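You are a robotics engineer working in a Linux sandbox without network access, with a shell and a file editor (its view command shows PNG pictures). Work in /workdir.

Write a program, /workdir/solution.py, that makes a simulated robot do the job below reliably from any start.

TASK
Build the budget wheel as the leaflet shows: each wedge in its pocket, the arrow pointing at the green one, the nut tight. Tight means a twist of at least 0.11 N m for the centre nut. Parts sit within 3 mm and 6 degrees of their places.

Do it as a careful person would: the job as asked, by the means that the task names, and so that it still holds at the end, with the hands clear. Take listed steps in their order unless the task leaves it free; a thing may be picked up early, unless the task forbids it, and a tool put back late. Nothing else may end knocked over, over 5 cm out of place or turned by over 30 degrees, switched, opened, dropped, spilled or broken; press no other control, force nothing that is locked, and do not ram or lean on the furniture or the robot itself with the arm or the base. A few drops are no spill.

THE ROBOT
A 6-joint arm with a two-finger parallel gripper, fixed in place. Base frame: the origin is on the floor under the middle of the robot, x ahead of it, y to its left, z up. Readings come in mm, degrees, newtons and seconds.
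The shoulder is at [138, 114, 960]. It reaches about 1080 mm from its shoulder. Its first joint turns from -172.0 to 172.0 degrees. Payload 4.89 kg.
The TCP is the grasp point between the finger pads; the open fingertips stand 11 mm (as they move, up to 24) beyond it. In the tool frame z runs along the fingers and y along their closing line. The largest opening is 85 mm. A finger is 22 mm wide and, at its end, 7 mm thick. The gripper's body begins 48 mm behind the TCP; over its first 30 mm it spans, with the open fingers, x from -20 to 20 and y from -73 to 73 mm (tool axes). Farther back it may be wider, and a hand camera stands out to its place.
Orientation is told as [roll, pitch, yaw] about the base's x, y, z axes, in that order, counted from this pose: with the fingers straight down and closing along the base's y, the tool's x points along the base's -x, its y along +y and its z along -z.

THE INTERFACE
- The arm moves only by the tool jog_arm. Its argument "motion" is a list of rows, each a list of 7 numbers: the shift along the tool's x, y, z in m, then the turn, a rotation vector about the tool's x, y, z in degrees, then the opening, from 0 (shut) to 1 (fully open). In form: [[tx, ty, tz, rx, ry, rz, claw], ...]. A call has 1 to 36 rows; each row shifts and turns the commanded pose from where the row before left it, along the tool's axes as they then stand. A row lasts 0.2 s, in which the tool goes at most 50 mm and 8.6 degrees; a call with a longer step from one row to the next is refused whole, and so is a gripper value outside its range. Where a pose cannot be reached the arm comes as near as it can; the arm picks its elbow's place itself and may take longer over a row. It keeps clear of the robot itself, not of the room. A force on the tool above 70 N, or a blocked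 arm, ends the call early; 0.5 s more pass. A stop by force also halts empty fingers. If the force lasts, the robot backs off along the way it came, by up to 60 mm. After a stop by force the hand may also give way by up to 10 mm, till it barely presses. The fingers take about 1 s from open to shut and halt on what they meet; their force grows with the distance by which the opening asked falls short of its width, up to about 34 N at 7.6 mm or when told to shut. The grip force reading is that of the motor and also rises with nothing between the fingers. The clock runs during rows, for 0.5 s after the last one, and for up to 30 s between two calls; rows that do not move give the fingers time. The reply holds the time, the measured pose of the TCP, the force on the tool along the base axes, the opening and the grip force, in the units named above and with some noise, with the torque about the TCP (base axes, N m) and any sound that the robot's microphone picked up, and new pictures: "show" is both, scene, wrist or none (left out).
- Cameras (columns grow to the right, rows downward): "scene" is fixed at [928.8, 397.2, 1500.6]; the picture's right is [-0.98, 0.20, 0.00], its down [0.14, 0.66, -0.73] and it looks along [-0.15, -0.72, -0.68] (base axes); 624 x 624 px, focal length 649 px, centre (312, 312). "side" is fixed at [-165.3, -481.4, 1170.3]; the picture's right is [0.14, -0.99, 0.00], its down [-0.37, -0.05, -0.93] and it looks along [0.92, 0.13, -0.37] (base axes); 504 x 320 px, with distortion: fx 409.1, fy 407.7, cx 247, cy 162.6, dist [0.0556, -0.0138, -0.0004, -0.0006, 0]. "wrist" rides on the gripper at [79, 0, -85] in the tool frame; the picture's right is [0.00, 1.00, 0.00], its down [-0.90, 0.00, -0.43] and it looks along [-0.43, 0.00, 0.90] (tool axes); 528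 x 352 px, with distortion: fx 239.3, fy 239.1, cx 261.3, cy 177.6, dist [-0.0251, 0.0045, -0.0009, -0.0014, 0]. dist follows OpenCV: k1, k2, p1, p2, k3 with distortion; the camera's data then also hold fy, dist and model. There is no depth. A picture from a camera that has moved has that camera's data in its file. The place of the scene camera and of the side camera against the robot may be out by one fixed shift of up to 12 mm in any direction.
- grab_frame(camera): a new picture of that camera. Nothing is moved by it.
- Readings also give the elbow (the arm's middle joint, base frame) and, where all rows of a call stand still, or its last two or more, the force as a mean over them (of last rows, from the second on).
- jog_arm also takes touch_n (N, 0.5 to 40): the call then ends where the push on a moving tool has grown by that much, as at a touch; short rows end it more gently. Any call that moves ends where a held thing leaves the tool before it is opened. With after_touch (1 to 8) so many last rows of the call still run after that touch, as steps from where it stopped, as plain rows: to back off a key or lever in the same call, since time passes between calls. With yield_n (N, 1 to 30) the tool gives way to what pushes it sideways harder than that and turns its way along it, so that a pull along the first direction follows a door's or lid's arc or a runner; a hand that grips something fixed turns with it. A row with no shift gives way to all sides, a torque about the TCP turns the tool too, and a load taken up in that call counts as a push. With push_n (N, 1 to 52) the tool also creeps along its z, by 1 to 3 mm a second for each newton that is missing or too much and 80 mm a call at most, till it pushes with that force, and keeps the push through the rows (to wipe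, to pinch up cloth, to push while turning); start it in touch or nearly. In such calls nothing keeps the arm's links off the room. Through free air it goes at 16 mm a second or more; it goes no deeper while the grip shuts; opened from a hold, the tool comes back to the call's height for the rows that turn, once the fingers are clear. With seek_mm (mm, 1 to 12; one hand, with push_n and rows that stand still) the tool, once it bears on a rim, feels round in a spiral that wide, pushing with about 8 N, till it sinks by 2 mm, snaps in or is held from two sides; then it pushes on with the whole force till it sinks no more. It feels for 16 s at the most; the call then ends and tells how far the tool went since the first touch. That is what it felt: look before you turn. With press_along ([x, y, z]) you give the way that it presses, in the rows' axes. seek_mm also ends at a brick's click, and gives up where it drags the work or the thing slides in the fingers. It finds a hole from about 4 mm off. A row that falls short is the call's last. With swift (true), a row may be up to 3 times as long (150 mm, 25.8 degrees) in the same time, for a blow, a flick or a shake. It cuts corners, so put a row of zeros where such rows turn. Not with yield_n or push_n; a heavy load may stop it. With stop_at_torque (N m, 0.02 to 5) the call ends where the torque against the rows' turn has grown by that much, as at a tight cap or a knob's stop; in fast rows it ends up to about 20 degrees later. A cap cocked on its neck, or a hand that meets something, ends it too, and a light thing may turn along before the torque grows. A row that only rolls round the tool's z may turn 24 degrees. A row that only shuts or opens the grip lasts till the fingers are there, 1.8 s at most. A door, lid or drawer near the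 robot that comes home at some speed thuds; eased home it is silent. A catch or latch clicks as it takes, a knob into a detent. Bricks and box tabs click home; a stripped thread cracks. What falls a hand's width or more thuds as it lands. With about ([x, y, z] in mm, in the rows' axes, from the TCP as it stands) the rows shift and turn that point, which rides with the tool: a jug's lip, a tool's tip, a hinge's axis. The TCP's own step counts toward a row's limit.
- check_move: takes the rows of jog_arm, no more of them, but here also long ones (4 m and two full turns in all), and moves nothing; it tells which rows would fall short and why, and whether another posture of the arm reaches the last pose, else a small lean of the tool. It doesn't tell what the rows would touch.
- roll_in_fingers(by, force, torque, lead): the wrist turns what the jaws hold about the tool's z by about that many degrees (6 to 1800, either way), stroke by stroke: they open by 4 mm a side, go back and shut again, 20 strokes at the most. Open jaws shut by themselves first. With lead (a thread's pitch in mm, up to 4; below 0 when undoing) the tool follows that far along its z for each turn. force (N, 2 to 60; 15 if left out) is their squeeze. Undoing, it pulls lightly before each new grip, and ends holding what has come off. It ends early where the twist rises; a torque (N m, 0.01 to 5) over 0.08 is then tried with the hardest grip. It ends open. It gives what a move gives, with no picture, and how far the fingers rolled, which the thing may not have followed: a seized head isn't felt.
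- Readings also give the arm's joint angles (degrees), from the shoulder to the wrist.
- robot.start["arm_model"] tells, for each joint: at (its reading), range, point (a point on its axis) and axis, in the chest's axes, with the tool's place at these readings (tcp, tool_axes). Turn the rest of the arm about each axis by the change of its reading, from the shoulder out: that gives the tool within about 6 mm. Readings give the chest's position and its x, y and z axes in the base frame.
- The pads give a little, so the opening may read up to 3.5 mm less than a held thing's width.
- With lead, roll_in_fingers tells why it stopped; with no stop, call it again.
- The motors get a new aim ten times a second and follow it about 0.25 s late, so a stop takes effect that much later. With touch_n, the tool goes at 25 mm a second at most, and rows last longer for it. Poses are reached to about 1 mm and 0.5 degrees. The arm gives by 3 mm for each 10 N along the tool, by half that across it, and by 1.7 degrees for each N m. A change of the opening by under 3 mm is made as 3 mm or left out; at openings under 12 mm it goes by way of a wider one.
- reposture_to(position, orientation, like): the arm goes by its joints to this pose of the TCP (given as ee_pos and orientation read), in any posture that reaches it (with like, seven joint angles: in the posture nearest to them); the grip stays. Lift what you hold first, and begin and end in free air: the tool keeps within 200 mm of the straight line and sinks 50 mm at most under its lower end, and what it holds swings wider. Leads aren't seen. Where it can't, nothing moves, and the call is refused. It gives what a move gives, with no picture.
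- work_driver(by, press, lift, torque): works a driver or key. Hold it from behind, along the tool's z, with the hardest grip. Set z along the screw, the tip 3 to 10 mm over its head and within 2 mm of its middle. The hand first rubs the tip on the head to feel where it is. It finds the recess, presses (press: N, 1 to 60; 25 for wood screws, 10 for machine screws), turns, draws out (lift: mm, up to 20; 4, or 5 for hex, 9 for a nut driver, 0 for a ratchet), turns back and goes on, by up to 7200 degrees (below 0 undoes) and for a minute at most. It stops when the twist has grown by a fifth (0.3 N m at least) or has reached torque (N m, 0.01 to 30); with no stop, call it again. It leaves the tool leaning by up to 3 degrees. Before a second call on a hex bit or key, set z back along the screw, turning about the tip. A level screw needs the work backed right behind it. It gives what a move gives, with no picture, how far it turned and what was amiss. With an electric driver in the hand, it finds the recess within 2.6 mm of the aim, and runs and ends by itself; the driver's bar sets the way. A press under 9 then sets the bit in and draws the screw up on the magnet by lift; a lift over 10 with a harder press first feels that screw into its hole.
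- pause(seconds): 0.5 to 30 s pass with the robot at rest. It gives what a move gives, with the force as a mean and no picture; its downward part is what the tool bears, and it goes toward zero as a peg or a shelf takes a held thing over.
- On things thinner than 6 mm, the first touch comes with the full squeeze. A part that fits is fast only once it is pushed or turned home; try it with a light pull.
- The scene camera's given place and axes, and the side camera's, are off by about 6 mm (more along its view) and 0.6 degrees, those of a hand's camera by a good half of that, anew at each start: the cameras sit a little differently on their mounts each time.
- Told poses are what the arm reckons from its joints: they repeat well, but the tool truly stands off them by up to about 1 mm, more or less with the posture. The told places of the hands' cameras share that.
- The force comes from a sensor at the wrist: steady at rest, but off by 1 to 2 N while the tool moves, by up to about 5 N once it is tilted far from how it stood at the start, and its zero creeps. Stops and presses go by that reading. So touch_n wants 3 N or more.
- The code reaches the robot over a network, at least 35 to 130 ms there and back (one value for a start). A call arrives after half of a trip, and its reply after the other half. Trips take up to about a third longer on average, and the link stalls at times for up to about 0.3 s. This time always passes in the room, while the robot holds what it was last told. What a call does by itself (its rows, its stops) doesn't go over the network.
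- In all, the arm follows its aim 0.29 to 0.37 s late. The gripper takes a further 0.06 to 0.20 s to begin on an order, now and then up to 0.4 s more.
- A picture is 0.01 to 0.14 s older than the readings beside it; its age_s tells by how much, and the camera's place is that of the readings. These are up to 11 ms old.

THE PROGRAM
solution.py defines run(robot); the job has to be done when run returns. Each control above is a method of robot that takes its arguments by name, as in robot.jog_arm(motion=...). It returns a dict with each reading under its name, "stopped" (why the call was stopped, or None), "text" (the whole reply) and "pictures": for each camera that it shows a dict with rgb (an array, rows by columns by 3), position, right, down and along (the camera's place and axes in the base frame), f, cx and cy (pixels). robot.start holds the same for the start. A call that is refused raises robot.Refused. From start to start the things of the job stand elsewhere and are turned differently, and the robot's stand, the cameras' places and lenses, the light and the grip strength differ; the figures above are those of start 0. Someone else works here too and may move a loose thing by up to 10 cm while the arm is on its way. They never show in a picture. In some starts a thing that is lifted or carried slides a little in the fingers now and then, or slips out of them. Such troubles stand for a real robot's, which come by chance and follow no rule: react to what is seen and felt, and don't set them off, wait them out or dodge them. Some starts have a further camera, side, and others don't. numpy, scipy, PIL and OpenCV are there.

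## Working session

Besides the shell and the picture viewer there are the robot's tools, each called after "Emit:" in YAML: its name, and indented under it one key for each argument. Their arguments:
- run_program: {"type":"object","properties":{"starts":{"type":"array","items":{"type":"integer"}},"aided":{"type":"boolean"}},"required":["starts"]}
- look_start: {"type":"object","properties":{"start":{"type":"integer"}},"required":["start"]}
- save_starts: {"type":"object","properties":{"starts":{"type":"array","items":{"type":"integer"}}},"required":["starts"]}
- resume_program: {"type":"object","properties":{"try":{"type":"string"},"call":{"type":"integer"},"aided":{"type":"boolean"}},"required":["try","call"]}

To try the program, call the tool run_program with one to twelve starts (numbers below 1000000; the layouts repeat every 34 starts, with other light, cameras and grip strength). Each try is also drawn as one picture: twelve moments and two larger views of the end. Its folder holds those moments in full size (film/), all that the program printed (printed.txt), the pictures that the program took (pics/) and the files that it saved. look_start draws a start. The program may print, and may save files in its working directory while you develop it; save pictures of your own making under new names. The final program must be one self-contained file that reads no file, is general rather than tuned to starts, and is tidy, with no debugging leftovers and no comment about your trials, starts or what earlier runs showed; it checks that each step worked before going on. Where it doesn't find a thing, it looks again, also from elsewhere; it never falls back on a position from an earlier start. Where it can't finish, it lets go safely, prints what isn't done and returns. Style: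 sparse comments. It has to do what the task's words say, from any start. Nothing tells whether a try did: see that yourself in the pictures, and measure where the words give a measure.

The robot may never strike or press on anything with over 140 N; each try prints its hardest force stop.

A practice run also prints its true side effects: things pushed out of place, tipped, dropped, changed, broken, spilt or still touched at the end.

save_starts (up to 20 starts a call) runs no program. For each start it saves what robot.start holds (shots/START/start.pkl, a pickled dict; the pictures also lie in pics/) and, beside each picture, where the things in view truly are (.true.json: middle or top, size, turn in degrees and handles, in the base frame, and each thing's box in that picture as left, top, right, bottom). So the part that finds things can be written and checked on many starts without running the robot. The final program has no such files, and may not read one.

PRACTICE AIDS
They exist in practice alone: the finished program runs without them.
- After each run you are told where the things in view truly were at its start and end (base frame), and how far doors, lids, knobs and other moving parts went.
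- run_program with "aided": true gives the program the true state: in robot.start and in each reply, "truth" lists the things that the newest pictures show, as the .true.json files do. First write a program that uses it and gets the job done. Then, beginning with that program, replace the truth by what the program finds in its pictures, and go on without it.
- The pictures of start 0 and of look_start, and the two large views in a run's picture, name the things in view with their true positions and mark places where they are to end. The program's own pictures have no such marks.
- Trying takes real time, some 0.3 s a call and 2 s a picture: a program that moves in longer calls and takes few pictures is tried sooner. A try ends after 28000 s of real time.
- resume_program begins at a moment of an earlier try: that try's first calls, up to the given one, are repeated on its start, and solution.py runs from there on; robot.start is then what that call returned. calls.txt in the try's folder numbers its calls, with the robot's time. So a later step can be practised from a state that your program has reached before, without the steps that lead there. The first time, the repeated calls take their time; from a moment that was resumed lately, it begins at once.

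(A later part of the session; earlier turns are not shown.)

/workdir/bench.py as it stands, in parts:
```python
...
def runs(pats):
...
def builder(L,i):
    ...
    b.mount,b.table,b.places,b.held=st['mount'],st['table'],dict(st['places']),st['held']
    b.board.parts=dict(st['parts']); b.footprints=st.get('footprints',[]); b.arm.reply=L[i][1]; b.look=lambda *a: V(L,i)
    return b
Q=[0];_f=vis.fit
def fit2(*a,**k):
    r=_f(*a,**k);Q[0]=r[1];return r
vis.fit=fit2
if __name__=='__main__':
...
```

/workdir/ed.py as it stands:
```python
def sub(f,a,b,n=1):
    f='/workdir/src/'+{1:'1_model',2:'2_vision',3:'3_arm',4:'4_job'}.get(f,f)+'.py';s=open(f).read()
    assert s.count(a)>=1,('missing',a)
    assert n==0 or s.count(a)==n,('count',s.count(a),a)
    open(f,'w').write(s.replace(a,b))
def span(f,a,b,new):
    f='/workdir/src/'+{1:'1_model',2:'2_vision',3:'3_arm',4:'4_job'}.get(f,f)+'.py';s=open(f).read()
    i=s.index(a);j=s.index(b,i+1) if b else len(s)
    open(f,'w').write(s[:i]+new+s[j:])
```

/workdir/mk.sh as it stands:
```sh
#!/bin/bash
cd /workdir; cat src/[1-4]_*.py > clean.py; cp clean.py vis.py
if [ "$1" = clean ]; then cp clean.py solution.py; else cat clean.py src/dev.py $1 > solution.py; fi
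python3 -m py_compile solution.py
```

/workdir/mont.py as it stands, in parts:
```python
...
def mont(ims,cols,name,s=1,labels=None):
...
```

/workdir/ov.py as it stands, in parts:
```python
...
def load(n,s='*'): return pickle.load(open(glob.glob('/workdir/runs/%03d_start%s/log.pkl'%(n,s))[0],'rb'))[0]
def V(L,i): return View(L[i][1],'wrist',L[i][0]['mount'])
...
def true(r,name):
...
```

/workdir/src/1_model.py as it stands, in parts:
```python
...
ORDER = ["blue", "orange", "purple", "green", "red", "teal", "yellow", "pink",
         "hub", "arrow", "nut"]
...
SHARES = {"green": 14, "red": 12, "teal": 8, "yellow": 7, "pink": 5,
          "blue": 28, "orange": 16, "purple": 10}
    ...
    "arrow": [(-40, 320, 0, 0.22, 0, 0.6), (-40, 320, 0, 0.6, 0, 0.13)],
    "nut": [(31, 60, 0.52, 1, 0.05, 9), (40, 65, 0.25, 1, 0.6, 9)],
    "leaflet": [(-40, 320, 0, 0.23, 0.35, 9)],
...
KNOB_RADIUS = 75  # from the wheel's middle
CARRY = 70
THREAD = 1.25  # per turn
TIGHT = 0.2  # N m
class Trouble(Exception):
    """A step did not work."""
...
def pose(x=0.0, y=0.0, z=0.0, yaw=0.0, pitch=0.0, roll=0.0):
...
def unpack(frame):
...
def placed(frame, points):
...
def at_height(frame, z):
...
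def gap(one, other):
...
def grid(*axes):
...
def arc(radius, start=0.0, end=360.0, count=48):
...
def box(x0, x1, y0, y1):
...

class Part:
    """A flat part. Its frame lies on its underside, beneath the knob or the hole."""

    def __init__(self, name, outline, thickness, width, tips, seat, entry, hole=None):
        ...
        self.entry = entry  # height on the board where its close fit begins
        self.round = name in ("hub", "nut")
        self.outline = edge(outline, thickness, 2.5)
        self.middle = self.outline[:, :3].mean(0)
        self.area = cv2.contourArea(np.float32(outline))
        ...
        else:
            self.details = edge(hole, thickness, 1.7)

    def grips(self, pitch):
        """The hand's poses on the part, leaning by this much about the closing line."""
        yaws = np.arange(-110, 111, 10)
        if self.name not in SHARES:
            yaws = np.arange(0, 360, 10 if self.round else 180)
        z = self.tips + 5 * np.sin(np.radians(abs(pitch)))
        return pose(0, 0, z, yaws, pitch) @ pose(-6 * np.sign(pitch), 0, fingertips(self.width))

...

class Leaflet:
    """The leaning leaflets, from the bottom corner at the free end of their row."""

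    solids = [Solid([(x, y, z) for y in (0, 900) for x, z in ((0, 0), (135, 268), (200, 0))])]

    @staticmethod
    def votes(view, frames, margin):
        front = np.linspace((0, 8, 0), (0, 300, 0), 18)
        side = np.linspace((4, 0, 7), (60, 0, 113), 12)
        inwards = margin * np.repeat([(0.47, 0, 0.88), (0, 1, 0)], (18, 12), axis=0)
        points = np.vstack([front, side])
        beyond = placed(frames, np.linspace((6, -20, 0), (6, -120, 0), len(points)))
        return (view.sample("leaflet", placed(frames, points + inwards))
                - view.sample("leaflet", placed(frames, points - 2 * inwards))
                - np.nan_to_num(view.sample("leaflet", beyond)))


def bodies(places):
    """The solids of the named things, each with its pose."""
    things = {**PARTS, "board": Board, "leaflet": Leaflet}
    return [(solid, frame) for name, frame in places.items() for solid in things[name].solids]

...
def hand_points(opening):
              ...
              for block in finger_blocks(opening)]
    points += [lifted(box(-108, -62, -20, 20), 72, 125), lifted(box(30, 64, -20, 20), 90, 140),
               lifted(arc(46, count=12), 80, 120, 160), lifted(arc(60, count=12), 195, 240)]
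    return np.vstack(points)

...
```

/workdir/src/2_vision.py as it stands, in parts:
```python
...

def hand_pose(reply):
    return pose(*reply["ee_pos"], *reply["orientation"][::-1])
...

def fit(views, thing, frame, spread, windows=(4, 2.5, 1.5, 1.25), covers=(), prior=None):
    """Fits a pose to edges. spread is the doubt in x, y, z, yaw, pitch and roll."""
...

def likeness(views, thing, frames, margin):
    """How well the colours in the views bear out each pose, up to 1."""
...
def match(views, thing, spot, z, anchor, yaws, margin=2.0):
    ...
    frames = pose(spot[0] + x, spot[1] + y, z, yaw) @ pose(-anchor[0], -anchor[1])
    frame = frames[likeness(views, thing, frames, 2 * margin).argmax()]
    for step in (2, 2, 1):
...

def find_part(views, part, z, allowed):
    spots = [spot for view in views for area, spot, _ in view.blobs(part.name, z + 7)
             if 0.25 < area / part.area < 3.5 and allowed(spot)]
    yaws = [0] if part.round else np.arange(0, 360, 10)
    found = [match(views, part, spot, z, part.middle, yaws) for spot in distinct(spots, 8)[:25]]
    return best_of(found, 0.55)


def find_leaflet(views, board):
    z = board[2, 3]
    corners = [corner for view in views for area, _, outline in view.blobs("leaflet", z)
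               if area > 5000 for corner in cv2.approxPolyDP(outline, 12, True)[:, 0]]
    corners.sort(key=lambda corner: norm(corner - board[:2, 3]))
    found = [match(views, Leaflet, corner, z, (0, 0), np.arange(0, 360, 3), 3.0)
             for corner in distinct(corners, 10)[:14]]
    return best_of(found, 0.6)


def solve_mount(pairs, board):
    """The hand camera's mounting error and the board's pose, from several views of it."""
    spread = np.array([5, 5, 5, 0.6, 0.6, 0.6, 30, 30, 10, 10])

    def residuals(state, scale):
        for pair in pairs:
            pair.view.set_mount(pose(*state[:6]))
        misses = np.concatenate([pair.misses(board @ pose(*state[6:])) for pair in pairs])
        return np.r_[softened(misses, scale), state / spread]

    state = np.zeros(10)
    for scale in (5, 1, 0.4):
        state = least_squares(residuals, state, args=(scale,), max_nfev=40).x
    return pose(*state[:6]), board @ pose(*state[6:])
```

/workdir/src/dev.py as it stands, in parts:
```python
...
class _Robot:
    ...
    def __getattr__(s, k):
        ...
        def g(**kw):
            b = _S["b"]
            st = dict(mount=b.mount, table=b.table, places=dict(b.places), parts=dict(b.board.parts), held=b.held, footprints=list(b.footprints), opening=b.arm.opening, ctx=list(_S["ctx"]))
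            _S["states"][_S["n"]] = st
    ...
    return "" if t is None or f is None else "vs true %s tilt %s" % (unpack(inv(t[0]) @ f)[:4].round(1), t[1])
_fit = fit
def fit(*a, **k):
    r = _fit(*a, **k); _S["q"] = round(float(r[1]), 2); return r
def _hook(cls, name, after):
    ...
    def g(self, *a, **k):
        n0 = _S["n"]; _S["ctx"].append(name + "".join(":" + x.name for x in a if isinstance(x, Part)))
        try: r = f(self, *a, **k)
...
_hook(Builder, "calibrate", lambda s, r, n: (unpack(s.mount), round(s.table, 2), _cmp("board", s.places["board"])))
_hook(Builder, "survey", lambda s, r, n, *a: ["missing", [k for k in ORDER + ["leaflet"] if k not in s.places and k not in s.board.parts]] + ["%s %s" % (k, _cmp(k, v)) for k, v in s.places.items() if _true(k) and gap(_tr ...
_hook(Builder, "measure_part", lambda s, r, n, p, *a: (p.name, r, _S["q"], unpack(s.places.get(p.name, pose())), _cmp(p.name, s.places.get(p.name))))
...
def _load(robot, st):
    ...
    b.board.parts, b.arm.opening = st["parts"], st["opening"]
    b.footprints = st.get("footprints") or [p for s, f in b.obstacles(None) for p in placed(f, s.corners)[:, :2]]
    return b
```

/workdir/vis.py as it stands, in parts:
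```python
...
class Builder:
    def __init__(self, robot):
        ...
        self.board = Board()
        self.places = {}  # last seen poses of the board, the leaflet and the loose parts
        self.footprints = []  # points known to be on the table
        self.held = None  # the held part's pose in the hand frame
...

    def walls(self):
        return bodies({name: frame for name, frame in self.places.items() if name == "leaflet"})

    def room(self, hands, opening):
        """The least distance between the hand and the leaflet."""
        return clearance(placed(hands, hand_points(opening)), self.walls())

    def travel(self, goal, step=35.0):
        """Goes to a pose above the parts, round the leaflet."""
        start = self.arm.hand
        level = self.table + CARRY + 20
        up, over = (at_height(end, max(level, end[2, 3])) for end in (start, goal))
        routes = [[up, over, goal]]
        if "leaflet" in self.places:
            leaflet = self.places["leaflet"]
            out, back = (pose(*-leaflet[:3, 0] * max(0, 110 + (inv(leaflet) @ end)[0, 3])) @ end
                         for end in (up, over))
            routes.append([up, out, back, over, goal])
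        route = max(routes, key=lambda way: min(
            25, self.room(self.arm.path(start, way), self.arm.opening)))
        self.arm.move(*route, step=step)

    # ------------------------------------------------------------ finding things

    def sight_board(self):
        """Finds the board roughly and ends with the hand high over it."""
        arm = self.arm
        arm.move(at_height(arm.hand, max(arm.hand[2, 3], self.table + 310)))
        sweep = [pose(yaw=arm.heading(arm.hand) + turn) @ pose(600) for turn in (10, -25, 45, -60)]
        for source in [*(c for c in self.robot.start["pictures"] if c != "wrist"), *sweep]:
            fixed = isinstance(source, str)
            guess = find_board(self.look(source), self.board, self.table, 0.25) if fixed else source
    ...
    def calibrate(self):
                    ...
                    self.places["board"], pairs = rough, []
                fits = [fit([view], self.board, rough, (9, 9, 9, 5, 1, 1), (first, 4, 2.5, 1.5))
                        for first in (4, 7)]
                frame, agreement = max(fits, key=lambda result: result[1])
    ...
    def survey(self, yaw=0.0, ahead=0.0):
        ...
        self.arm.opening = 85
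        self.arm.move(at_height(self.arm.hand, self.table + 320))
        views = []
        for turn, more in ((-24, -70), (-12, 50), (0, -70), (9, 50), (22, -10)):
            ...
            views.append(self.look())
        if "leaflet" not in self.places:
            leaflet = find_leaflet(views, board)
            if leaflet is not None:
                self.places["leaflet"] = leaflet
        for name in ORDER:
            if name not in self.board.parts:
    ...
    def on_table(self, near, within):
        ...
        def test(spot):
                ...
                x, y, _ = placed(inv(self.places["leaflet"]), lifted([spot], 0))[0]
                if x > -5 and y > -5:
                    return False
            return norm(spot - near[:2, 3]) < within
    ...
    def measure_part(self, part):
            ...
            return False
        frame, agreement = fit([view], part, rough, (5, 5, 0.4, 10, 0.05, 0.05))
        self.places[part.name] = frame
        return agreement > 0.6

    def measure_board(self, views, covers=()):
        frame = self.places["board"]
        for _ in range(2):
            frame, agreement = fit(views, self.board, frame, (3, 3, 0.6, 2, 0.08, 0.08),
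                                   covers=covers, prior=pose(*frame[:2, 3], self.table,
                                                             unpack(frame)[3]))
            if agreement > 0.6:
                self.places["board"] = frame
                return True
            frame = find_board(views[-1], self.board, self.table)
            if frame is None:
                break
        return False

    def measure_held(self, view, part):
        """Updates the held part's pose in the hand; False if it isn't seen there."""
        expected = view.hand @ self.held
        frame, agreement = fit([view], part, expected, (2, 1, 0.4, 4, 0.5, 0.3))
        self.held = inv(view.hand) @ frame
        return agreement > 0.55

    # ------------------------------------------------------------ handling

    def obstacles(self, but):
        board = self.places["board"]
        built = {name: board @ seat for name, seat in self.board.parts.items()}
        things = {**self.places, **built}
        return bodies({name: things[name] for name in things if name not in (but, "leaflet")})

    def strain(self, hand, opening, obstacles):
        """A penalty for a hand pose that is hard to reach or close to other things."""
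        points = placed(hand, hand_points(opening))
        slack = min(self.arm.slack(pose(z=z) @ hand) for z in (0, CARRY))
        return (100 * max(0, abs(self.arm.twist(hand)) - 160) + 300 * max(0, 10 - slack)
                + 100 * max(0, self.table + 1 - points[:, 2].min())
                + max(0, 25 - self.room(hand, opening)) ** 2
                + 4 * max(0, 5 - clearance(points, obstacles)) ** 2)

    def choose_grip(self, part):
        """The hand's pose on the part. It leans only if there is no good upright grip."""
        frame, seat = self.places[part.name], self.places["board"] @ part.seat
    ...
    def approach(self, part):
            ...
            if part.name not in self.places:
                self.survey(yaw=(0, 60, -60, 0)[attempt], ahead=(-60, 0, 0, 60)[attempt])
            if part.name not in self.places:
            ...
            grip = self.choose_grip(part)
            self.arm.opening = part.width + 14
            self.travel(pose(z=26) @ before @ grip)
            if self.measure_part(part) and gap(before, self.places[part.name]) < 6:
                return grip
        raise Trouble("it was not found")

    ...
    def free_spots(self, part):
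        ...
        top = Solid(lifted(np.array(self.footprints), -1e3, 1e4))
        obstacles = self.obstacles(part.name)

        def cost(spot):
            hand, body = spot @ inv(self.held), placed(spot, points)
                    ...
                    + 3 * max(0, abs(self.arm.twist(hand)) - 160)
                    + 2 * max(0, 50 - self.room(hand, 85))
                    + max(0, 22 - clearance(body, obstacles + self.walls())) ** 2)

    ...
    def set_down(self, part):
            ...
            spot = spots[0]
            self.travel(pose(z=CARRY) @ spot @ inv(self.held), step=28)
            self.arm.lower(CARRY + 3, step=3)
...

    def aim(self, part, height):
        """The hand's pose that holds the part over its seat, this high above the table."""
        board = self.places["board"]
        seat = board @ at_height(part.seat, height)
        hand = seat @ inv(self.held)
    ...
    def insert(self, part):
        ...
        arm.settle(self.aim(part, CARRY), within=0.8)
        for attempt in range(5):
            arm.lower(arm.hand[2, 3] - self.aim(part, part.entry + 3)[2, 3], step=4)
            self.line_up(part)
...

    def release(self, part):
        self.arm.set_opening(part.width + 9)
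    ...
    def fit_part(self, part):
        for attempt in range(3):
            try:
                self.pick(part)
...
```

View /workdir/v/a.png

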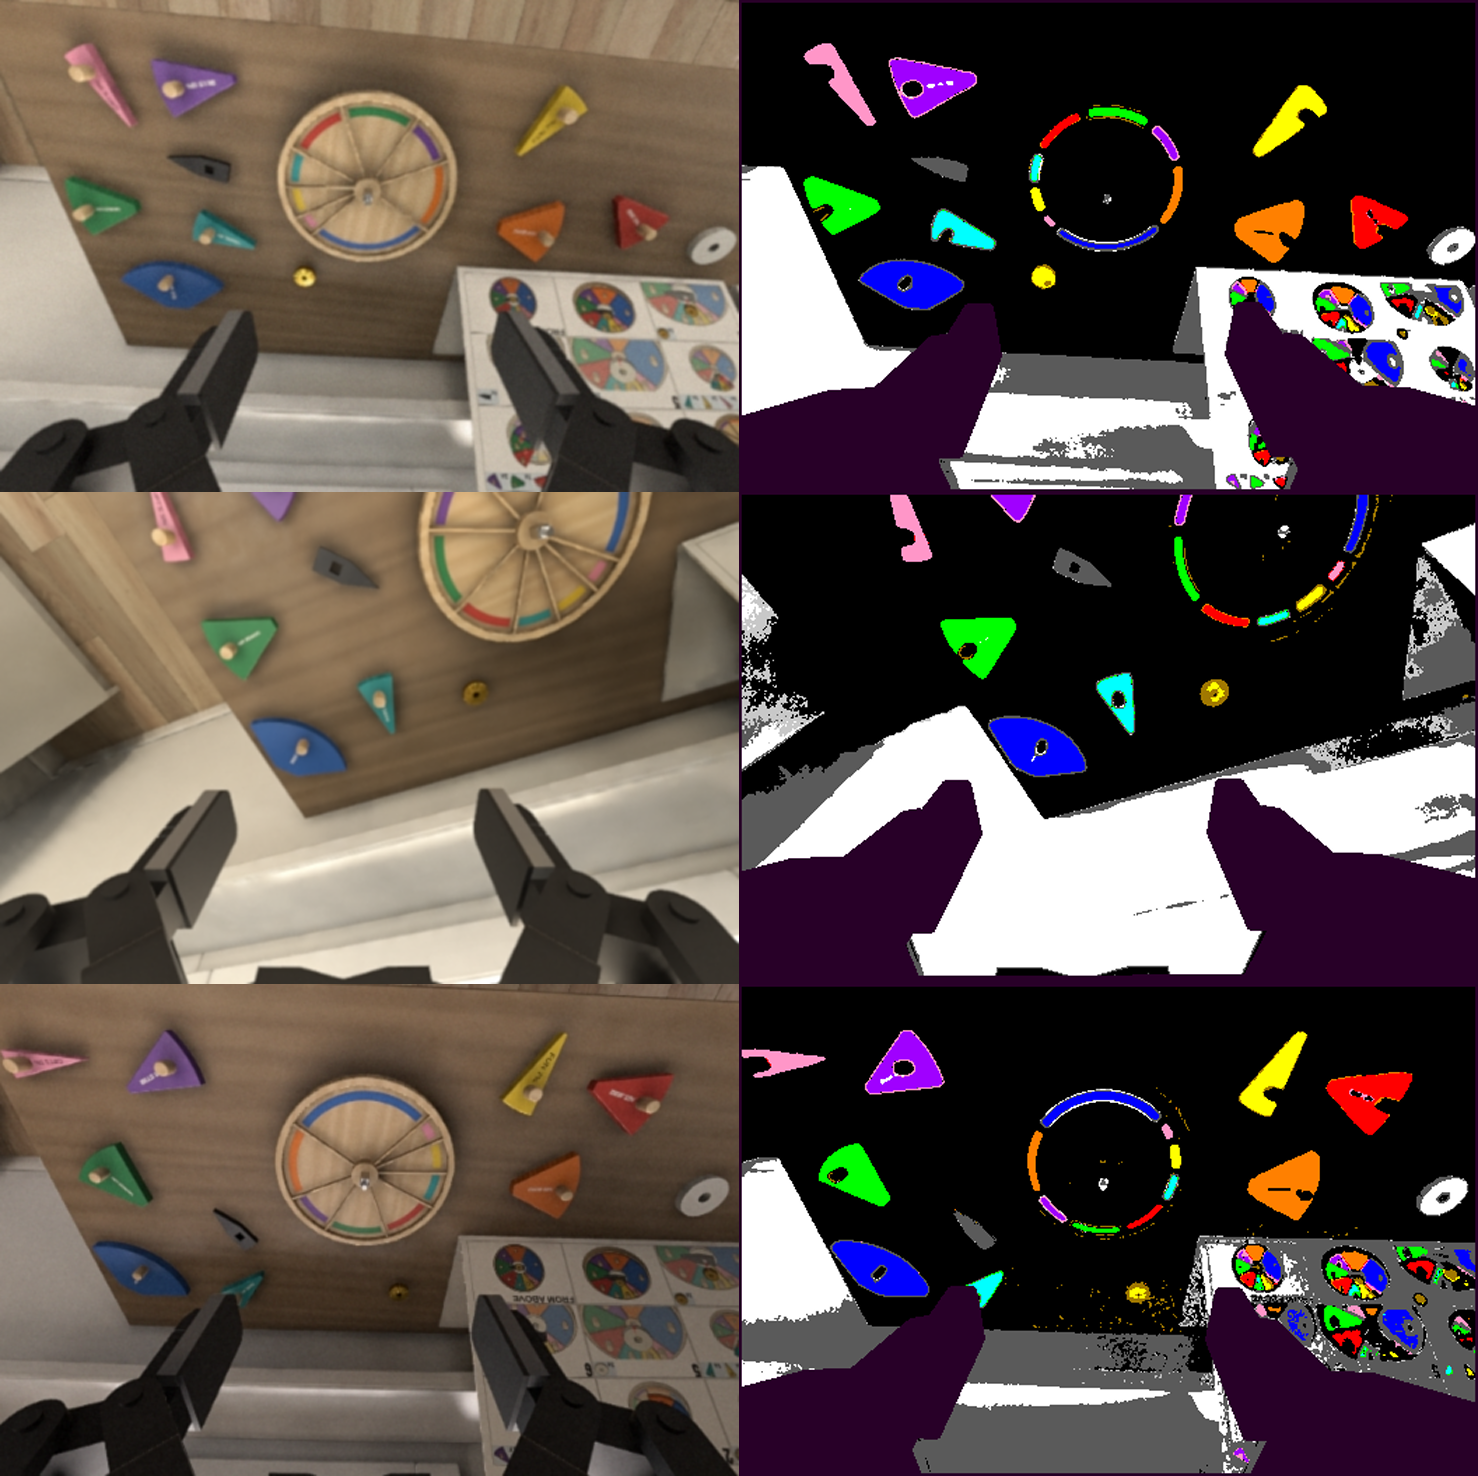

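```bash
cd /workdir && cat > /tmp/e.py <<'EOF'
from ed import *
sub(1,'CARRY = 70','CARRY = 76')
sub(1,'self.details = edge(hole, thickness, 1.7)','self.details = edge(hole[::-1], thickness, 1.7)')
sub(1,'''        yaws = np.arange(-110, 111, 10)
        if self.name not in SHARES:
            yaws = np.arange(0, 360, 10 if self.round else 180)
''','''        yaws = np.arange(0, 360, 10) if self.round or pitch else np.arange(-110, 111, 10)
        if self.name == "arrow":
            yaws = [0, 180]
''')
span(1,'class Leaflet:','''    @staticmethod
    def votes''','''class Leaflet:
    """The leaflets and the window sill behind them, from the free end of their row."""

    solids = [Solid([(x, y, z) for y in ends for x, z in profile]) for ends, profile in (
        ((0, 900), ((0, 0), (135, 268), (200, 0))),
        ((-900, 900), box(160, 400, 100, 145)),
        ((-900, 900), box(210, 400, 0, 900)))]

    @staticmethod
    def edges(view, frame):
        side = placed(pose(pitch=-62), edge([(0, 0), (120, 0)], 0, 8).reshape(-1, 3))
        return lone(np.vstack([edge([(0, 400), (0, 0)], 0, 8), side.reshape(-1, 6)]))

''')
span(2,'def fit(views','def likeness(','''def varied(frame, changes, pivot):
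    pivot = frame if pivot is None else pivot
    return pivot @ pose(*np.transpose(changes)) @ inv(pivot) @ frame


def fit(views, thing, prior, spread, start=0.0, windows=(4, 2.5, 1.5, 1.25), pivot=None,
        covers=()):
    """Fits a pose to edges. spread is the doubt in x, y, z, yaw, pitch and roll about the pivot.

    A seventh unknown is how far blur makes the outline grow.
    """
    state = np.r_[np.divide(start, spread), 0]
    frame = varied(prior, state[:6] * spread, pivot)
    for window in windows:
        pairs = [view.seek_edges(thing, frame, window, covers) for view in views]

        def residuals(trial):
            guess = varied(prior, trial[:6] * spread, pivot)
            misses = np.concatenate([pair.misses(guess) for pair in pairs])
            return np.r_[softened(misses + 0.15 * trial[6], window / 4), trial]

        state = least_squares(residuals, state + 1e-3, method="lm", max_nfev=120).x
        frame = varied(prior, state[:6] * spread, pivot)
    weights = [pair.sought + 1e-3 for pair in pairs]
    return frame, np.average([pair.agreement(frame) for pair in pairs], weights=weights)


def best_fit(views, thing, prior, spread, starts=None, **options):
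    """Fits from further starting poses for as long as the edges agree badly."""
    if starts is None:
        starts = np.pad(np.vstack([(0, 0), arc(2.5, 0, 300, 5)]), ((0, 0), (0, 4)))
    best = prior, -1
    for start in starts:
        found = fit(views, thing, prior, spread, start, **options)
        if found[1] > best[1] + 0.03:
            best = found
        if best[1] > 0.9:
            break
    return best


def free_fit(views, thing, prior, spread, pivot=None, **options):
    """Fits a pose that may be far from the prior, guided there by the colours."""
    scatter = np.random.default_rng(0).normal
    best = np.zeros((50, 6))
    for scale, margin in ((1, 5), (0.5, 4), (0.3, 3), (0.2, 2.5), (0.12, 2), (0.07, 1.5)):
        trials = np.repeat(best, 20, 0) + scatter(size=(1000, 6)) * scale * spread
        best = trials[np.argsort(-likeness(views, thing, varied(prior, trials, pivot), margin))[:50]]
    return best_fit(views, thing, prior, spread, best[:8], pivot=pivot, **options)


''')
sub(2,'''    found = [match(views, part, spot, z, part.middle, yaws) for spot in distinct(spots, 8)[:25]]
    return best_of(found, 0.55)''','''    margin = max(2, (views[0].eye[2] - z) / 110)
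    found = [match(views, part, spot, z, part.middle, yaws, margin)
             for spot in distinct(spots, 8)[:25]]
    return best_of(found, 0.55)''')
sub(2,'frames, 2 * margin).argmax()','frames, margin + 2).argmax()')
sub(2,'''    return best_of(found, 0.6)
''','''    rough = best_of(found, 0.6)
    return None if rough is None else fit(views, Leaflet, rough, (5, 5, 0.1, 3, 0.01, 0.01))[0]
''')
sub(4,'''                fits = [fit([view], self.board, rough, (9, 9, 9, 5, 1, 1), (first, 4, 2.5, 1.5))
                        for first in (4, 7)]''','''                fits = [fit([view], self.board, rough, (9, 9, 9, 5, 1, 1),
                            windows=(first, 4, 2.5, 1.5)) for first in (4, 7)]''')
sub(4,'''        self.arm.move(at_height(self.arm.hand, self.table + 320))
''','''        self.travel(self.above(board, 320, ahead=-70))
''')
sub(4,'''                if x > -5 and y > -5:
                    return False''','''                if x > 205 or min(x, y) > -5:
                    return False''')
sub(4,'''        frame, agreement = fit([view], part, rough, (5, 5, 0.4, 10, 0.05, 0.05))
        self.places[part.name] = frame
        return agreement > 0.6''','''        frame, agreement = best_fit([view], part, rough, (5, 5, 0.4, 10, 0.05, 0.05))
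        self.places[part.name] = frame
        return agreement > part.least''')
sub(1,'''        self.round = name in ("hub", "nut")
''','''        self.round = name in ("hub", "nut")
        self.least = 0.4 if name in ("arrow", "nut") else 0.6  # share of its edges that shows
''')
span(4,'    def measure_held(self','    # ------------------------------------------------------------ handling','''    def measure_held(self, view, part):
        """Updates the held part's pose in the hand; False if that isn't well known."""
        expected = view.hand @ pose(y=-self.held[1, 3]) @ self.held
        pads = view.hand @ pose(z=6 - fingertips(part.width))
        frame, agreement = best_fit([view], part, expected, (1.5, 0.3, 0.4, 3, 0.5, 0.3),
                                    pivot=pads)
        slid = gap(frame, expected) > 1.5
        if slid or agreement < 0.85:
            other, more = free_fit([view], part, expected, (3, 0.3, 5, 6, 8, 0.5), pads)
            if more > agreement + (-0.05 if slid else 0.1):
                frame, agreement, slid = other, more, norm((other - expected)[:3, 3]) > 2
        if agreement > part.least:
            self.held = inv(view.hand) @ frame
        return agreement > part.least and not (slid and part.round)

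''')
span(4,'    def strain(self','    def choose_grip(self','''    def strain(self, hand, opening, obstacles):
        """A penalty for a hand pose that is hard to reach or close to other things."""
        points = placed(hand, hand_points(opening))
        way = pose(z=np.linspace(0, CARRY, 4)) @ hand
        return (100 * max(0, abs(self.arm.twist(hand)) - 160)
                + 300 * max(0, 10 - min(map(self.arm.slack, way)))
                + 100 * max(0, self.table - points[:, 2].min())
                + 2 * max(0, 22 - self.room(way, opening + 16)) ** 2
                + 4 * max(0, 5 - clearance(points, obstacles)) ** 2)

''')
sub(4,'''ahead=(-60, 0, 0, 60)[attempt])''','''ahead=(-60, 0, 0, -120)[attempt])''')
sub(4,'''            self.arm.opening = part.width + 14
            self.travel(pose(z=26) @ before @ grip)
''','''            self.arm.opening = part.width + 14
            self.travel(pose(z=CARRY) @ before @ grip)
            if self.arm.lower(CARRY - 26, step=5, force=6):
                raise Trouble("the hand met something")
''')
span(4,'        for attempt in range(5):\n            arm.lower','    def release(self','''        for nudge in NUDGES:
            arm.lower(arm.hand[2, 3] - self.aim(part, part.entry + 3)[2, 3], step=4)
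            self.line_up(part)
            arm.settle(self.aim(part, part.entry + 3, nudge), 0.3, 10 if part.round else 50)
            arm.lower(self.rise(part) + 2)
            if self.rise(part) < (9.5 if part.name == "nut" else 2):
                return
            arm.move(self.aim(part, part.entry + 4), step=5)
        raise Trouble("it would not go in")

''')
sub(4,'def aim(self, part, height):','def aim(self, part, height, nudge=(0, 0)):')
sub(4,'seat = board @ at_height(part.seat, height)','seat = board @ at_height(part.seat, height) @ pose(*nudge)')
sub(1,'THREAD =','NUDGES = [(0, 0), (0.7, 0), (-0.7, 0), (0.3, 0.7), (0.3, -0.7), (1.4, 0), (-1.4, 0)]\nTHREAD =')
sub('dev','''_fit = fit
def fit(*a, **k):
    r = _fit(*a, **k); _S["q"] = round(float(r[1]), 2); return r''','''_fit = best_fit
def best_fit(*a, **k):
    r = _fit(*a, **k); _S["q"] = _S.get("q", []) + [round(float(r[1]), 2)]; return r''')
sub('dev','n0 = _S["n"]; ','n0 = _S["n"]; _S["q"] = []; ')
span(4,'    def measure_board(self','    def measure_held(self','''    def measure_board(self, views, covers=()):
        frame = self.places["board"]
        for _ in range(2):
            level = pose(*frame[:2, 3], self.table, unpack(frame)[3])
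            frame, agreement = best_fit(views, self.board, level, (3, 3, 0.6, 2, 0.08, 0.08),
                                        covers=covers)
            if agreement > 0.6:
                self.places["board"] = frame
                return True
            frame = find_board(views[-1], self.board, self.table)
            if frame is None:
                break
        return False

''')
EOF
PYTHONPATH=/workdir python3 /tmp/e.py && ./mk.sh; sed -i 's/_f=vis.fit/_f=vis.best_fit/; s/vis.fit=fit2/vis.best_fit=fit2/' bench.py; export OMP_NUM_THREADS=1
cat > bsurvey.py <<'EOF'
from bench import *
import time
class Back:
    @staticmethod
    def edges(v,f): return lone(edge([(211,-480),(211,-20)],0,8))
for name,L in runs(sys.argv[1].split(',')):
    ids=[i for i in range(len(L)) if L[i][0]['ctx']==['survey']][:5]; vs=[V(L,i) for i in ids]
    if not ids: continue
    b=builder(L,ids[0]); t0=time.time()
    lf=find_leaflet(vs,b.places['board']); b.places['leaflet']=lf
    T=lambda n:[x for x in [true(L[i][1],n) for i in ids] if x is not None][-1]
    bk,q=fit(vs,Back,lf,(20,.1,.1,3,.01,.01),windows=(8,4,2))
    h=[placed(inv(lf),np.array([t['centre']]))[0,0].round() for st,r in L for t in r['truth'] if 'handle' in t['name']][:1]
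    out=[]
    for n in ORDER:
        f=find_part(vs,PARTS[n],b.table,b.on_table(b.places['board'],650))
        if f is None: out.append(n+' MISSING'); continue
        e=unpack(inv(T(n))@f); sc=(likeness(vs,PARTS[n],f,2.2)+likeness(vs,PARTS[n],f,5.5))[0]/2
        if norm(e[:2])>6 or (abs(e[3])>6 and not PARTS[n].round) or sc<.75: out.append('%s %s %.2f'%(n,e[[0,1,3]],sc))
    print(name,unpack(inv(T('leaflet'))@lf)[[0,1,3]],'back',unpack(inv(lf)@bk)[[0,3]],round(q,2),*h,out,round(time.time()-t0))
EOF
(python3 bsurvey.py '013*' > /tmp/o1 2>&1 & time python3 bench.py '013*'; wait); cat /tmp/o1
```

```text
013_start8 99 held arrow True [ 1.87 -0.13 -0.11 -0.87] [ -0.9   -0.19 -26.92 178.93  -0.1   -0.17] 0.87
('board', '') 110 [0.51 0.41 0.82 0.28] q 0.881 0.74
('held', 'arrow') 8 [1.02 0.38 0.55 0.85 0.23 0.18 0.08] q 0.882 0.87
('held', 'hub') 8 [0.38 0.42 0.89 0.   0.31 0.19 0.2 ] q 0.99 0.96
('held', 'nut') 4 [0.54 0.45 0.54 0.   0.34 0.4  0.42] q 0.918 0.82
('held', 'pink') 14 [0.61 0.64 0.65 0.39 0.17 0.23 0.84] q 0.903 0.8
('held', 'wedge') 76 [0.48 0.54 0.78 0.37 0.33 0.43 0.8 ] q 0.941 0.88
('part', 'arrow') 11 [0.64 1.04 0.5  0.58] q 0.771 0.67
('part', 'hub') 10 [0.8  0.37 0.67 0.  ] q 0.988 0.95
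('part', 'nut') 13 [0.96 0.48 0.71 0.  ] q 0.825 0.73
('part', 'pink') 10 [0.67 0.67 0.56 0.37] q 0.943 0.88
('part', 'wedge') 108 [0.42 0.5  0.65 0.3 ] q 0.947 0.89
013_start13 [ 3.25 -0.2  -0.07] back [ 1.56 -0.13] 0.93 243.0 ['orange [-1.38 -0.06 -0.16] 0.75'] 4
013_start2 [ 1.08 -1.57  0.09] back [-0.47  0.02] 0.99 245.0 ['nut [  -1.13   -0.39 -100.86] 0.70'] 4
013_start21 [ 0.94  0.08 -0.33] back [32.08 -6.29] 0.25 267.0 ['orange [ -16.09  -10.69 -119.77] 0.89'] 3
013_start4 [ 4.12 -1.77  0.2 ] back [ 4.17 -0.39] 0.95 248.0 ['orange [-1.11 -1.7  -0.41] 0.63'] 3
013_start6 [ 2.15 -0.94  0.06] back [10.38 -0.2 ] 1.0 254.0 ['orange [-0.35  0.36 -0.37] 0.71'] 3
013_start8 [ 1.08 -2.71 -0.1 ] back [ 1.13 -0.06] 1.0 245.0 [] 3
real	1m2.128s
user	1m21.912s
sys	0m1.027s
```

```bash
cd /workdir && cat > /tmp/e.py <<'EOF'
from ed import *
span(1,'class Leaflet:','''    @staticmethod
    def edges''','''class Leaflet:
    """The leaning leaflets, from the bottom corner at the free end of their row."""

    solids = [beam([(0, 0), (135, 268), (200, 0)], 0, 900)]

''')
sub(1,'class Part:','''def beam(profile, *ends):
    return Solid([(x, y, z) for y in ends for x, z in profile])


class Part:''')
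sub(1,'def bodies(places):','''class Wall:
    """The wall and the window sill that juts out of it, from the table's back edge."""

    solids = [beam(box(0, 200, 0, 900), -900, 900), beam(box(-52, 200, 100, 145), -900, 900)]

    @staticmethod
    def edges(view, frame):
        return lone(edge([(0, -480), (0, -20)], 0, 8))


def bodies(places):''')
sub(1,'"leaflet": Leaflet}','"leaflet": Leaflet, "wall": Wall}')
span(2,'def find_part(','def solve_mount(','''def find_part(views, part, z, allowed):
    """The pose of a part that lies flat at this height."""
    spots = [spot for view in views for area, spot, _ in view.blobs(part.name, z + 7)
             if 0.25 < area / part.area < 3.5 and allowed(spot)]
    sectors = [[0]] if part.round else np.arange(0, 360, 10).reshape(4, -1)
    margin = max(2, (views[0].eye[2] - z) / 110)
    found = [match(views, part, spot, z, part.middle, yaws, margin)
             for spot in distinct(spots, 8)[:25] for yaws in sectors]
    fitted = []
    for score, rough in sorted(found, key=lambda item: -item[0])[:4]:
        if score > 0.5:
            frame, agreement = fit(views, part, rough, FLAT)
            fitted.append((score + agreement, frame))
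    return best_of(fitted, 0.8)


def find_fixtures(views, board):
    """The leaflet and the wall behind it."""
    z = board[2, 3]
    corners = [corner for view in views for area, _, outline in view.blobs("leaflet", z)
               if area > 5000 for corner in cv2.approxPolyDP(outline, 12, True)[:, 0]]
    corners.sort(key=lambda corner: norm(corner - board[:2, 3]))
    rough = best_of([match(views, Leaflet, corner, z, (0, 0), np.arange(0, 360, 3), 3.0)
                     for corner in distinct(corners, 10)[:14]], 0.6)
    if rough is None:
        return {}
    leaflet, _ = fit(views, Leaflet, rough, FLAT)
    nearest = leaflet @ pose(208)
    wall, agreement = best_fit(views, Wall, nearest, (30, 0.1, 0.1, 0.3, 0.01, 0.01),
                               np.outer(range(0, 70, 8), np.eye(6)[0]))
    return {"leaflet": leaflet, "wall": wall if agreement > 0.7 else nearest}


''')
sub(2,'def hand_pose(reply):','FLAT = (5, 5, 0.4, 10, 0.05, 0.05)  # doubt in the pose of a thing that lies on the table\n\n\ndef hand_pose(reply):')
sub(4,'rough, (5, 5, 0.4, 10, 0.05, 0.05))','rough, FLAT)')
sub(4,'''        self.places = {}  # last seen poses of the board, the leaflet and the loose parts
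''','''        self.places = {}  # last seen poses of the board and the loose parts
        self.fixtures = {}  # poses of the leaflet and the wall
''')
span(4,'    def walls(self','    # ------------------------------------------------------------ finding','''    def room(self, hands, opening):
        """The least distance between the hand and the fixtures."""
        return clearance(placed(hands, hand_points(opening)), bodies(self.fixtures))

    def travel(self, goal, part=None):
        """Goes to a pose over the parts, round the fixtures, with a part in hand or without."""
        arm, step = self.arm, 28 if part else 35
        level = self.table + CARRY + 15
        up, over = (at_height(end, max(level, end[2, 3])) for end in (arm.hand, goal))
        routes = [[up, over, goal]]
        if self.fixtures:
            leaflet = self.fixtures["leaflet"]
            for ahead in (0, 110):
                out, back = (pose(*-leaflet[:3, 0] * max(0, ahead + (inv(leaflet) @ end)[0, 3]))
                             @ end for end in (up, over))
                routes.append([up, out, back, over, goal])

        def room(route):
            hands = arm.path(arm.hand, route)
            spare = [self.room(hand, arm.opening) for hand in hands]
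            if part:
                spare += [clearance(points, bodies(self.fixtures))
                          for points in placed(hands @ self.held, part.solids[0].corners)]
            return -np.sum(np.minimum(np.subtract(spare, 25), 0) ** 2)

        arm.move(*max(routes, key=room), step=step)

''')
span(4,'        if "leaflet" not in self.places:\n            leaflet = find','        for name in ORDER:','''        self.fixtures = self.fixtures or find_fixtures(views, board)
''')
sub(4,'''            if "leaflet" in self.places:
                x, y, _ = placed(inv(self.places["leaflet"]), lifted([spot], 0))[0]
                if x > 205 or min(x, y) > -5:
                    return False
            return norm(spot - near[:2, 3]) < within
        return test''','''            return (clearance(lifted([spot], self.table + 1), bodies(self.fixtures)) > 5
                    and norm(spot - near[:2, 3]) < within)
        return test''')
sub(4,'if name not in (but, "leaflet")})','if name != but})')
sub(4,'obstacles + self.walls()','obstacles')
sub(4,'''        obstacles = self.obstacles(part.name)

        def cost(spot):''','''        obstacles = self.obstacles(part.name) + bodies(self.fixtures)

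        def cost(spot):''')
sub(4,'''                    + 2 * max(0, 50 - self.room(hand, 85))''','''                    + 2 * max(0, 40 - self.room(np.array([hand, self.above(spot, 60)]), 85))''')
sub(4,', step=28)',', part)',2)
sub('dev','held=b.held,','held=b.held, fixtures=b.fixtures,')
sub('dev','ORDER + ["leaflet"] if k not in s.places and k not in s.board.parts]]','ORDER + ["leaflet"] if k not in {**s.places, **s.fixtures, **s.board.parts}]]')
sub('dev','    b.footprints = st','    b.fixtures = st["fixtures"]\n    b.footprints = st')
EOF
PYTHONPATH=/workdir python3 /tmp/e.py && ./mk.sh
sed -i "s/b.arm.reply=L\[i\]\[1\];/b.arm.reply=L[i][1]; b.fixtures=st.get('fixtures') or ({'leaflet':b.places.pop('leaflet')} if 'leaflet' in b.places else {});/" bench.py
sed -i "s/lf=find_leaflet.*/b.fixtures=find_fixtures(vs,b.places['board']); lf=b.fixtures['leaflet']/; s/bk,q=fit.*/bk=b.fixtures['wall'];q=0/" bsurvey.py
export OMP_NUM_THREADS=1; python3 bsurvey.py '013*' &
python3 -c "
from bench import *
for name,L in runs(['013*']):
  N=[];W=[]
  for i in (8,9,10):
    v=V(L,i); t=true(L[i][1],'nut')
    if t is None: continue
    N.append(v.lookup(v.hsv,v.project(placed(t,np.vstack([lifted(arc(r),16) for r in (8,10,12)])))))
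    W.append(v.lookup(v.hsv,v.project(placed(t,np.vstack([lifted(arc(r),0) for r in (28,32,36)])))))
  print(name,'nut',*np.percentile(np.vstack(N),[10,50,90],axis=0).T,'wood',*np.percentile(np.vstack(W),[50,95],axis=0).T)
"; wait
```

```text
013_start13 [ 3.04 -0.37 -0.06] back [212.07  -0.11] 0 243.0 ['orange [-1.39 -0.02  0.32] 0.74'] 7
013_start2 [ 1.04 -1.54  0.09] back [210.53   0.03] 0 245.0 ['nut [  1.15   1.62 -98.95] 0.64'] 8
013_start21 [ 0.63  0.1  -0.31] back [232.83   2.37] 0 267.0 [] 7
013_start4 [ 4.05 -1.68  0.21] back [214.69  -0.34] 0 248.0 ['orange [-0.56 -0.71  0.1 ] 0.61'] 8
013_start6 [ 1.89 -0.83  0.07] back [220.93  -0.17] 0 254.0 ['orange [-0.45 -0.14 -0.26] 0.74'] 8
013_start8 [ 0.97 -2.62 -0.09] back [211.71  -0.05] 0 245.0 [] 8Traceback (most recent call last):
  File "<string>", line 6, in <module>
    v=V(L,i); t=true(L[i][1],'nut')
  File "/workdir/ov.py", line 7, in V
    def V(L,i): return View(L[i][1],'wrist',L[i][0]['mount'])
                       ~~~~^^^^^^^^^^^^^^^^^^^^^^^^^^^^^^^^^^
  File "/workdir/vis.py", line 349, in __init__
    data = reply["pictures"][camera]
           ~~~~~~~~~~~~~~~~~^^^^^^^^
KeyError: 'wrist'
```

```bash
cd /workdir && python3 -c "
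from bench import *
ims=[]
for name,L in runs(['013*']):
  ids=[i for i in range(len(L)) if L[i][0]['ctx']==['survey']][:5]
  for n,rs,ws,z in (('nut',(8,10,12),(28,32,36),16),('orange',(16,18),(62,66),13.6)):
   N=[];W=[]
   for i in ids:
    v=V(L,i); t=true(L[i][1],n)
    if t is None: continue
    N.append(v.lookup(v.hsv,v.project(placed(t,np.vstack([lifted(arc(r),z) for r in rs])))))
    W.append(v.lookup(v.hsv,v.project(placed(t,np.vstack([lifted(arc(r),0) for r in ws])))))
   print(name,n,*np.percentile(np.vstack(N),[10,50,90],axis=0).T,'wood',*np.percentile(np.vstack(W),[50,95],axis=0).T)
  if name.endswith('21'):
    vs=[V(L,i) for i in ids]; F=find_fixtures(vs,L[ids[0]][0]['places']['board'])
    ims=[over(v,[(Leaflet,F['leaflet']),(Wall,F['wall'])],1.5) for v in vs[1:3]]
mont(ims,2,'a')
"
```

```text
013_start13 nut [38.39 39.76 41.52] [0.68 0.73 0.77] [0.39 0.48 0.58] wood [30.57 37.42] [0.42 0.66] [0.47 0.54]
013_start13 orange [23.1  24.58 28.93] [0.41 0.7  0.82] [0.37 0.55 0.8 ] wood [29.04 31.51] [0.41 0.48] [0.43 0.55]
013_start2 nut [35.99 39.25 40.94] [0.65 0.75 0.82] [0.22 0.28 0.56] wood [30.54 34.11] [0.49 0.57] [0.26 0.33]
013_start2 orange [20.24 22.38 28.98] [0.48 0.7  0.82] [0.33 0.63 0.7 ] wood [28.98 32.56] [0.43 0.82] [0.37 0.68]
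013_start21 nut [30.67 40.57 42.05] [0.43 0.69 0.75] [0.31 0.42 0.74] wood [30.73 33.5 ] [0.41 0.54] [0.38 0.47]
013_start21 orange [20.89 22.05 35.11] [0.36 0.62 0.74] [0.75 0.81 0.88] wood [30.21 35.6 ] [0.35 0.69] [0.53 0.88]
013_start4 nut [39.09 41.01 46.26] [0.56 0.68 0.75] [0.52 0.66 0.93] wood [31.39 35.38] [0.39 0.52] [0.4  0.49]
013_start4 orange [22.11 23.34 33.99] [0.37 0.76 0.82] [0.59 0.65 0.75] wood [30.59 34.42] [0.41 0.66] [0.39 0.69]
013_start6 nut [38.15 39.75 40.59] [0.66 0.75 0.79] [0.38 0.48 0.59] wood [31.31 34.75] [0.41 0.5 ] [0.39 0.47]
013_start6 orange [23.05 23.86 34.76] [0.42 0.71 0.82] [0.39 0.67 0.81] wood [30.52 34.76] [0.42 0.49] [0.43 0.67]
013_start8 nut [37.6  39.46 41.16] [0.65 0.72 0.77] [0.25 0.37 0.65] wood [32.14 36.11] [0.39 0.48] [0.26 0.33]
013_start8 orange [22.02 23.5  31.05] [0.39 0.58 0.74] [0.32 0.69 0.8 ] wood [30.36 32.99] [0.39 0.41] [0.46 0.54]
```

View /workdir/v/a.png

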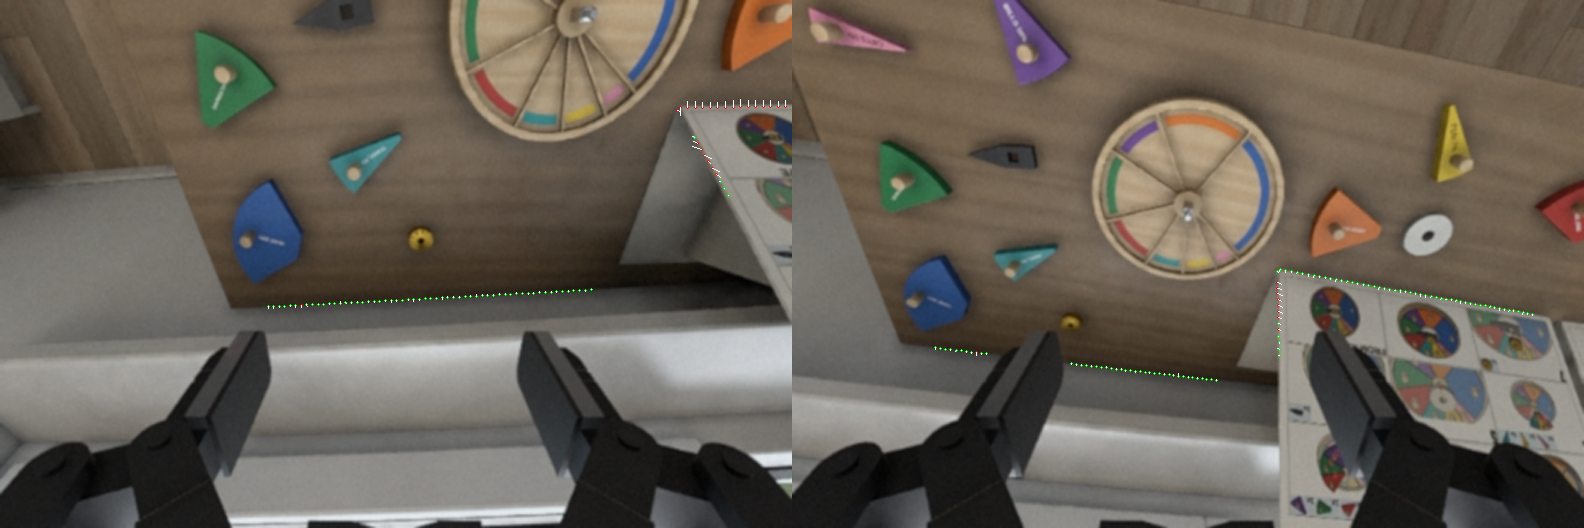

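```bash
cd /workdir && cat > /tmp/e.py <<'EOF'
from ed import *
sub(2,'''    wall, agreement = best_fit(views, Wall, nearest, (30, 0.1, 0.1, 0.3, 0.01, 0.01),
                               np.outer(range(0, 70, 8), np.eye(6)[0]))''','''    starts = np.transpose(grid(range(0, 70, 8), 0, 0, (0, 3, -3), 0, 0))
    wall, agreement = best_fit(views, Wall, nearest, (30, 0.1, 0.1, 3, 0.01, 0.01), starts)''')
sub(1,'"nut": [(31, 60, 0.52, 1, 0.05, 9),','"nut": [(35, 60, 0.54, 1, 0.05, 9), (30, 35, 0.66, 1, 0.05, 9),')
EOF
PYTHONPATH=/workdir python3 /tmp/e.py && ./mk.sh; python3 -c "
from bench import *
L=load(13,4)
ids=[i for i in range(len(L)) if L[i][0]['ctx']==['survey']][:5]
t=true(L[ids[2]][1],'orange');ims=[]
for i in ids:
  v=V(L,i); print(np.nanmean(PARTS['orange'].votes(v,t[None],2.2)),np.nanmean(PARTS['orange'].votes(v,t[None],5.5)))
  c=np.int32(v.project(t[:3,3]))
  if 40<c[0]<488 and 40<c[1]<312:
    im=v.image.astype(np.uint8); m=im.copy(); m[v.mask('orange')==1]=255
    ims+=[x[c[1]-40:c[1]+40,c[0]-40:c[0]+40] for x in (im,m)]
mont(ims,6,'a',3)
" 2>/dev/null
```

```text
nan nan
0.6 1.0
0.3142857142857143 0.8857142857142857
0.34285714285714286 1.0
0.11428571428571428 1.0
```

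View /workdir/v/a.png

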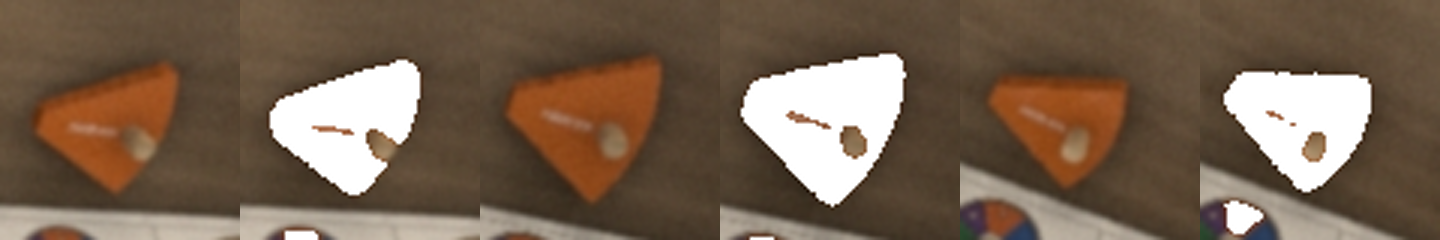

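```bash
cd /workdir && cat > /tmp/e.py <<'EOF'
from ed import *
sub(2,'if score > 0.5:','if score > 0.4:')
sub(2,'best_of(fitted, 0.8)','best_of(fitted, 0.95)')
sub(4,'(1.5, 0.3, 0.4, 3, 0.5, 0.3)','(1.5, 0.3, 0.4, 3, 0.3, 0.3)')
sub(4,'for attempt in range(3):\n            try:','for attempt in range(5):\n            try:')
EOF
PYTHONPATH=/workdir python3 /tmp/e.py && ./mk.sh; python3 -c "
from bench import *
import time
for s,n in ((2,'teal'),(2,'nut'),(8,'nut'),(8,'blue'),(21,'nut'),(21,'blue'),(13,'nut'),(4,'hub'),(4,'orange'),(6,'blue')):
  L=load(13,s)
  ids=[i for i in range(len(L)) if L[i][0]['ctx']==['survey']][:5]
  b=builder(L,ids[-1]+1); b.fixtures=find_fixtures([V(L,i) for i in ids],b.places['board'])
  b.places[n]=true(L[ids[2]][1],n); p=PARTS[n]
  t=time.time(); g=b.choose_grip(p); h=b.places[n]@g
  print(s,n,unpack(g),'twist',round(b.arm.twist(h)),'slack',round(b.arm.slack(h)),'room',round(b.room(pose(z=[0,25,50,76])@h,p.width+30)),round(time.time()-t,1),end=' ')
  b.held=inv(g); u=unpack(pose(z=76)@h); b.arm.reply={'ee_pos':u[:3],'orientation':u[:2:-1]}
  t=time.time(); sp=b.free_spots(p)[0]; print(unpack(inv(b.fixtures['leaflet'])@b.places[n])[:2],unpack(inv(b.fixtures['leaflet'])@sp)[:2],round(time.time()-t,1),end=' ')
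  b.places[n]=sp; print(unpack(b.choose_grip(p))[3:5])
"
```

```text
2 teal [ -3.03  -3.61  43.37  50.   -24.     0.  ] twist 18 slack 164 room 24 0.7 [ 116.66 -326.98] [  10.49 -397.53] 0.4 [70.  0.]
2 nut [   2.65    7.27   30.36 -110.    -32.      0.  ] twist 37 slack 172 room 22 0.7 [104.54 -76.41] [  51.43 -129.36] 0.4 [-140.    0.]
8 nut [ -6.7    3.87  30.36 -30.   -32.     0.  ] twist 35 slack 239 room 22 0.7 [108.37 -77.13] [  37.88 -218.66] 0.4 [-70.   0.]
8 blue [  0.57  -0.99  43.12 120.   -16.     0.  ] twist -17 slack 169 room 21 0.7 [  92.23 -415.37] [  39.01 -291.7 ] 0.4 [110.   0.]
21 nut [ -3.34   2.81  30.59 -40.   -24.     0.  ] twist -5 slack 112 room 30 0.7 [ 142.09 -261.82] [  71.44 -264.67] 0.4 [-40.   0.]
21 blue [ -0.    -1.14  43.12  90.   -16.     0.  ] twist -8 slack 104 room 30 0.7 [ 129.76 -466.07] [  76.06 -450.55] 0.4 [70.  0.]
13 nut [  5.93  -4.97  30.36 140.   -32.     0.  ] twist 13 slack 79 room 24 0.7 [ 122.78 -314.88] [  16.79 -385.71] 0.4 [120.   0.]
4 hub [ -1.77  -2.11  24.96  50.   -24.     0.  ] twist -4 slack 23 room 33 0.7 [-63.94 358.28] [-82.44 128.54] 0.4 [40.  0.]
4 orange [  0.     0.    41.06 -80.     0.     0.  ] twist -14 slack 92 room 58 0.1 [-70.24  99.38] [-70.24  99.38] 0.4 [-80.   0.]
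6 blue [   0.2     1.12   43.12 -100.    -16.      0.  ] twist 57 slack 19 room 51 0.7 [  75.3 -463. ] [ -65.96 -321.42] 0.4 [-100.    0.]
```

```bash
cd /workdir && cat > /tmp/e.py <<'EOF'
from ed import *
span(1,'    points += [lifted(box(-108','    return np.vstack(points)','''    camera = np.transpose(grid(np.linspace(-106, -50, 5), np.linspace(-21, 21, 4)))
    points += [lifted(camera, 74, 120), lifted(box(30, 64, -20, 20), 90, 140),
               lifted(arc(46, count=12), 85, 120, 160, 200, 240)]
''')
EOF
PYTHONPATH=/workdir python3 /tmp/e.py && ./mk.sh
```

```text
(no output)
```

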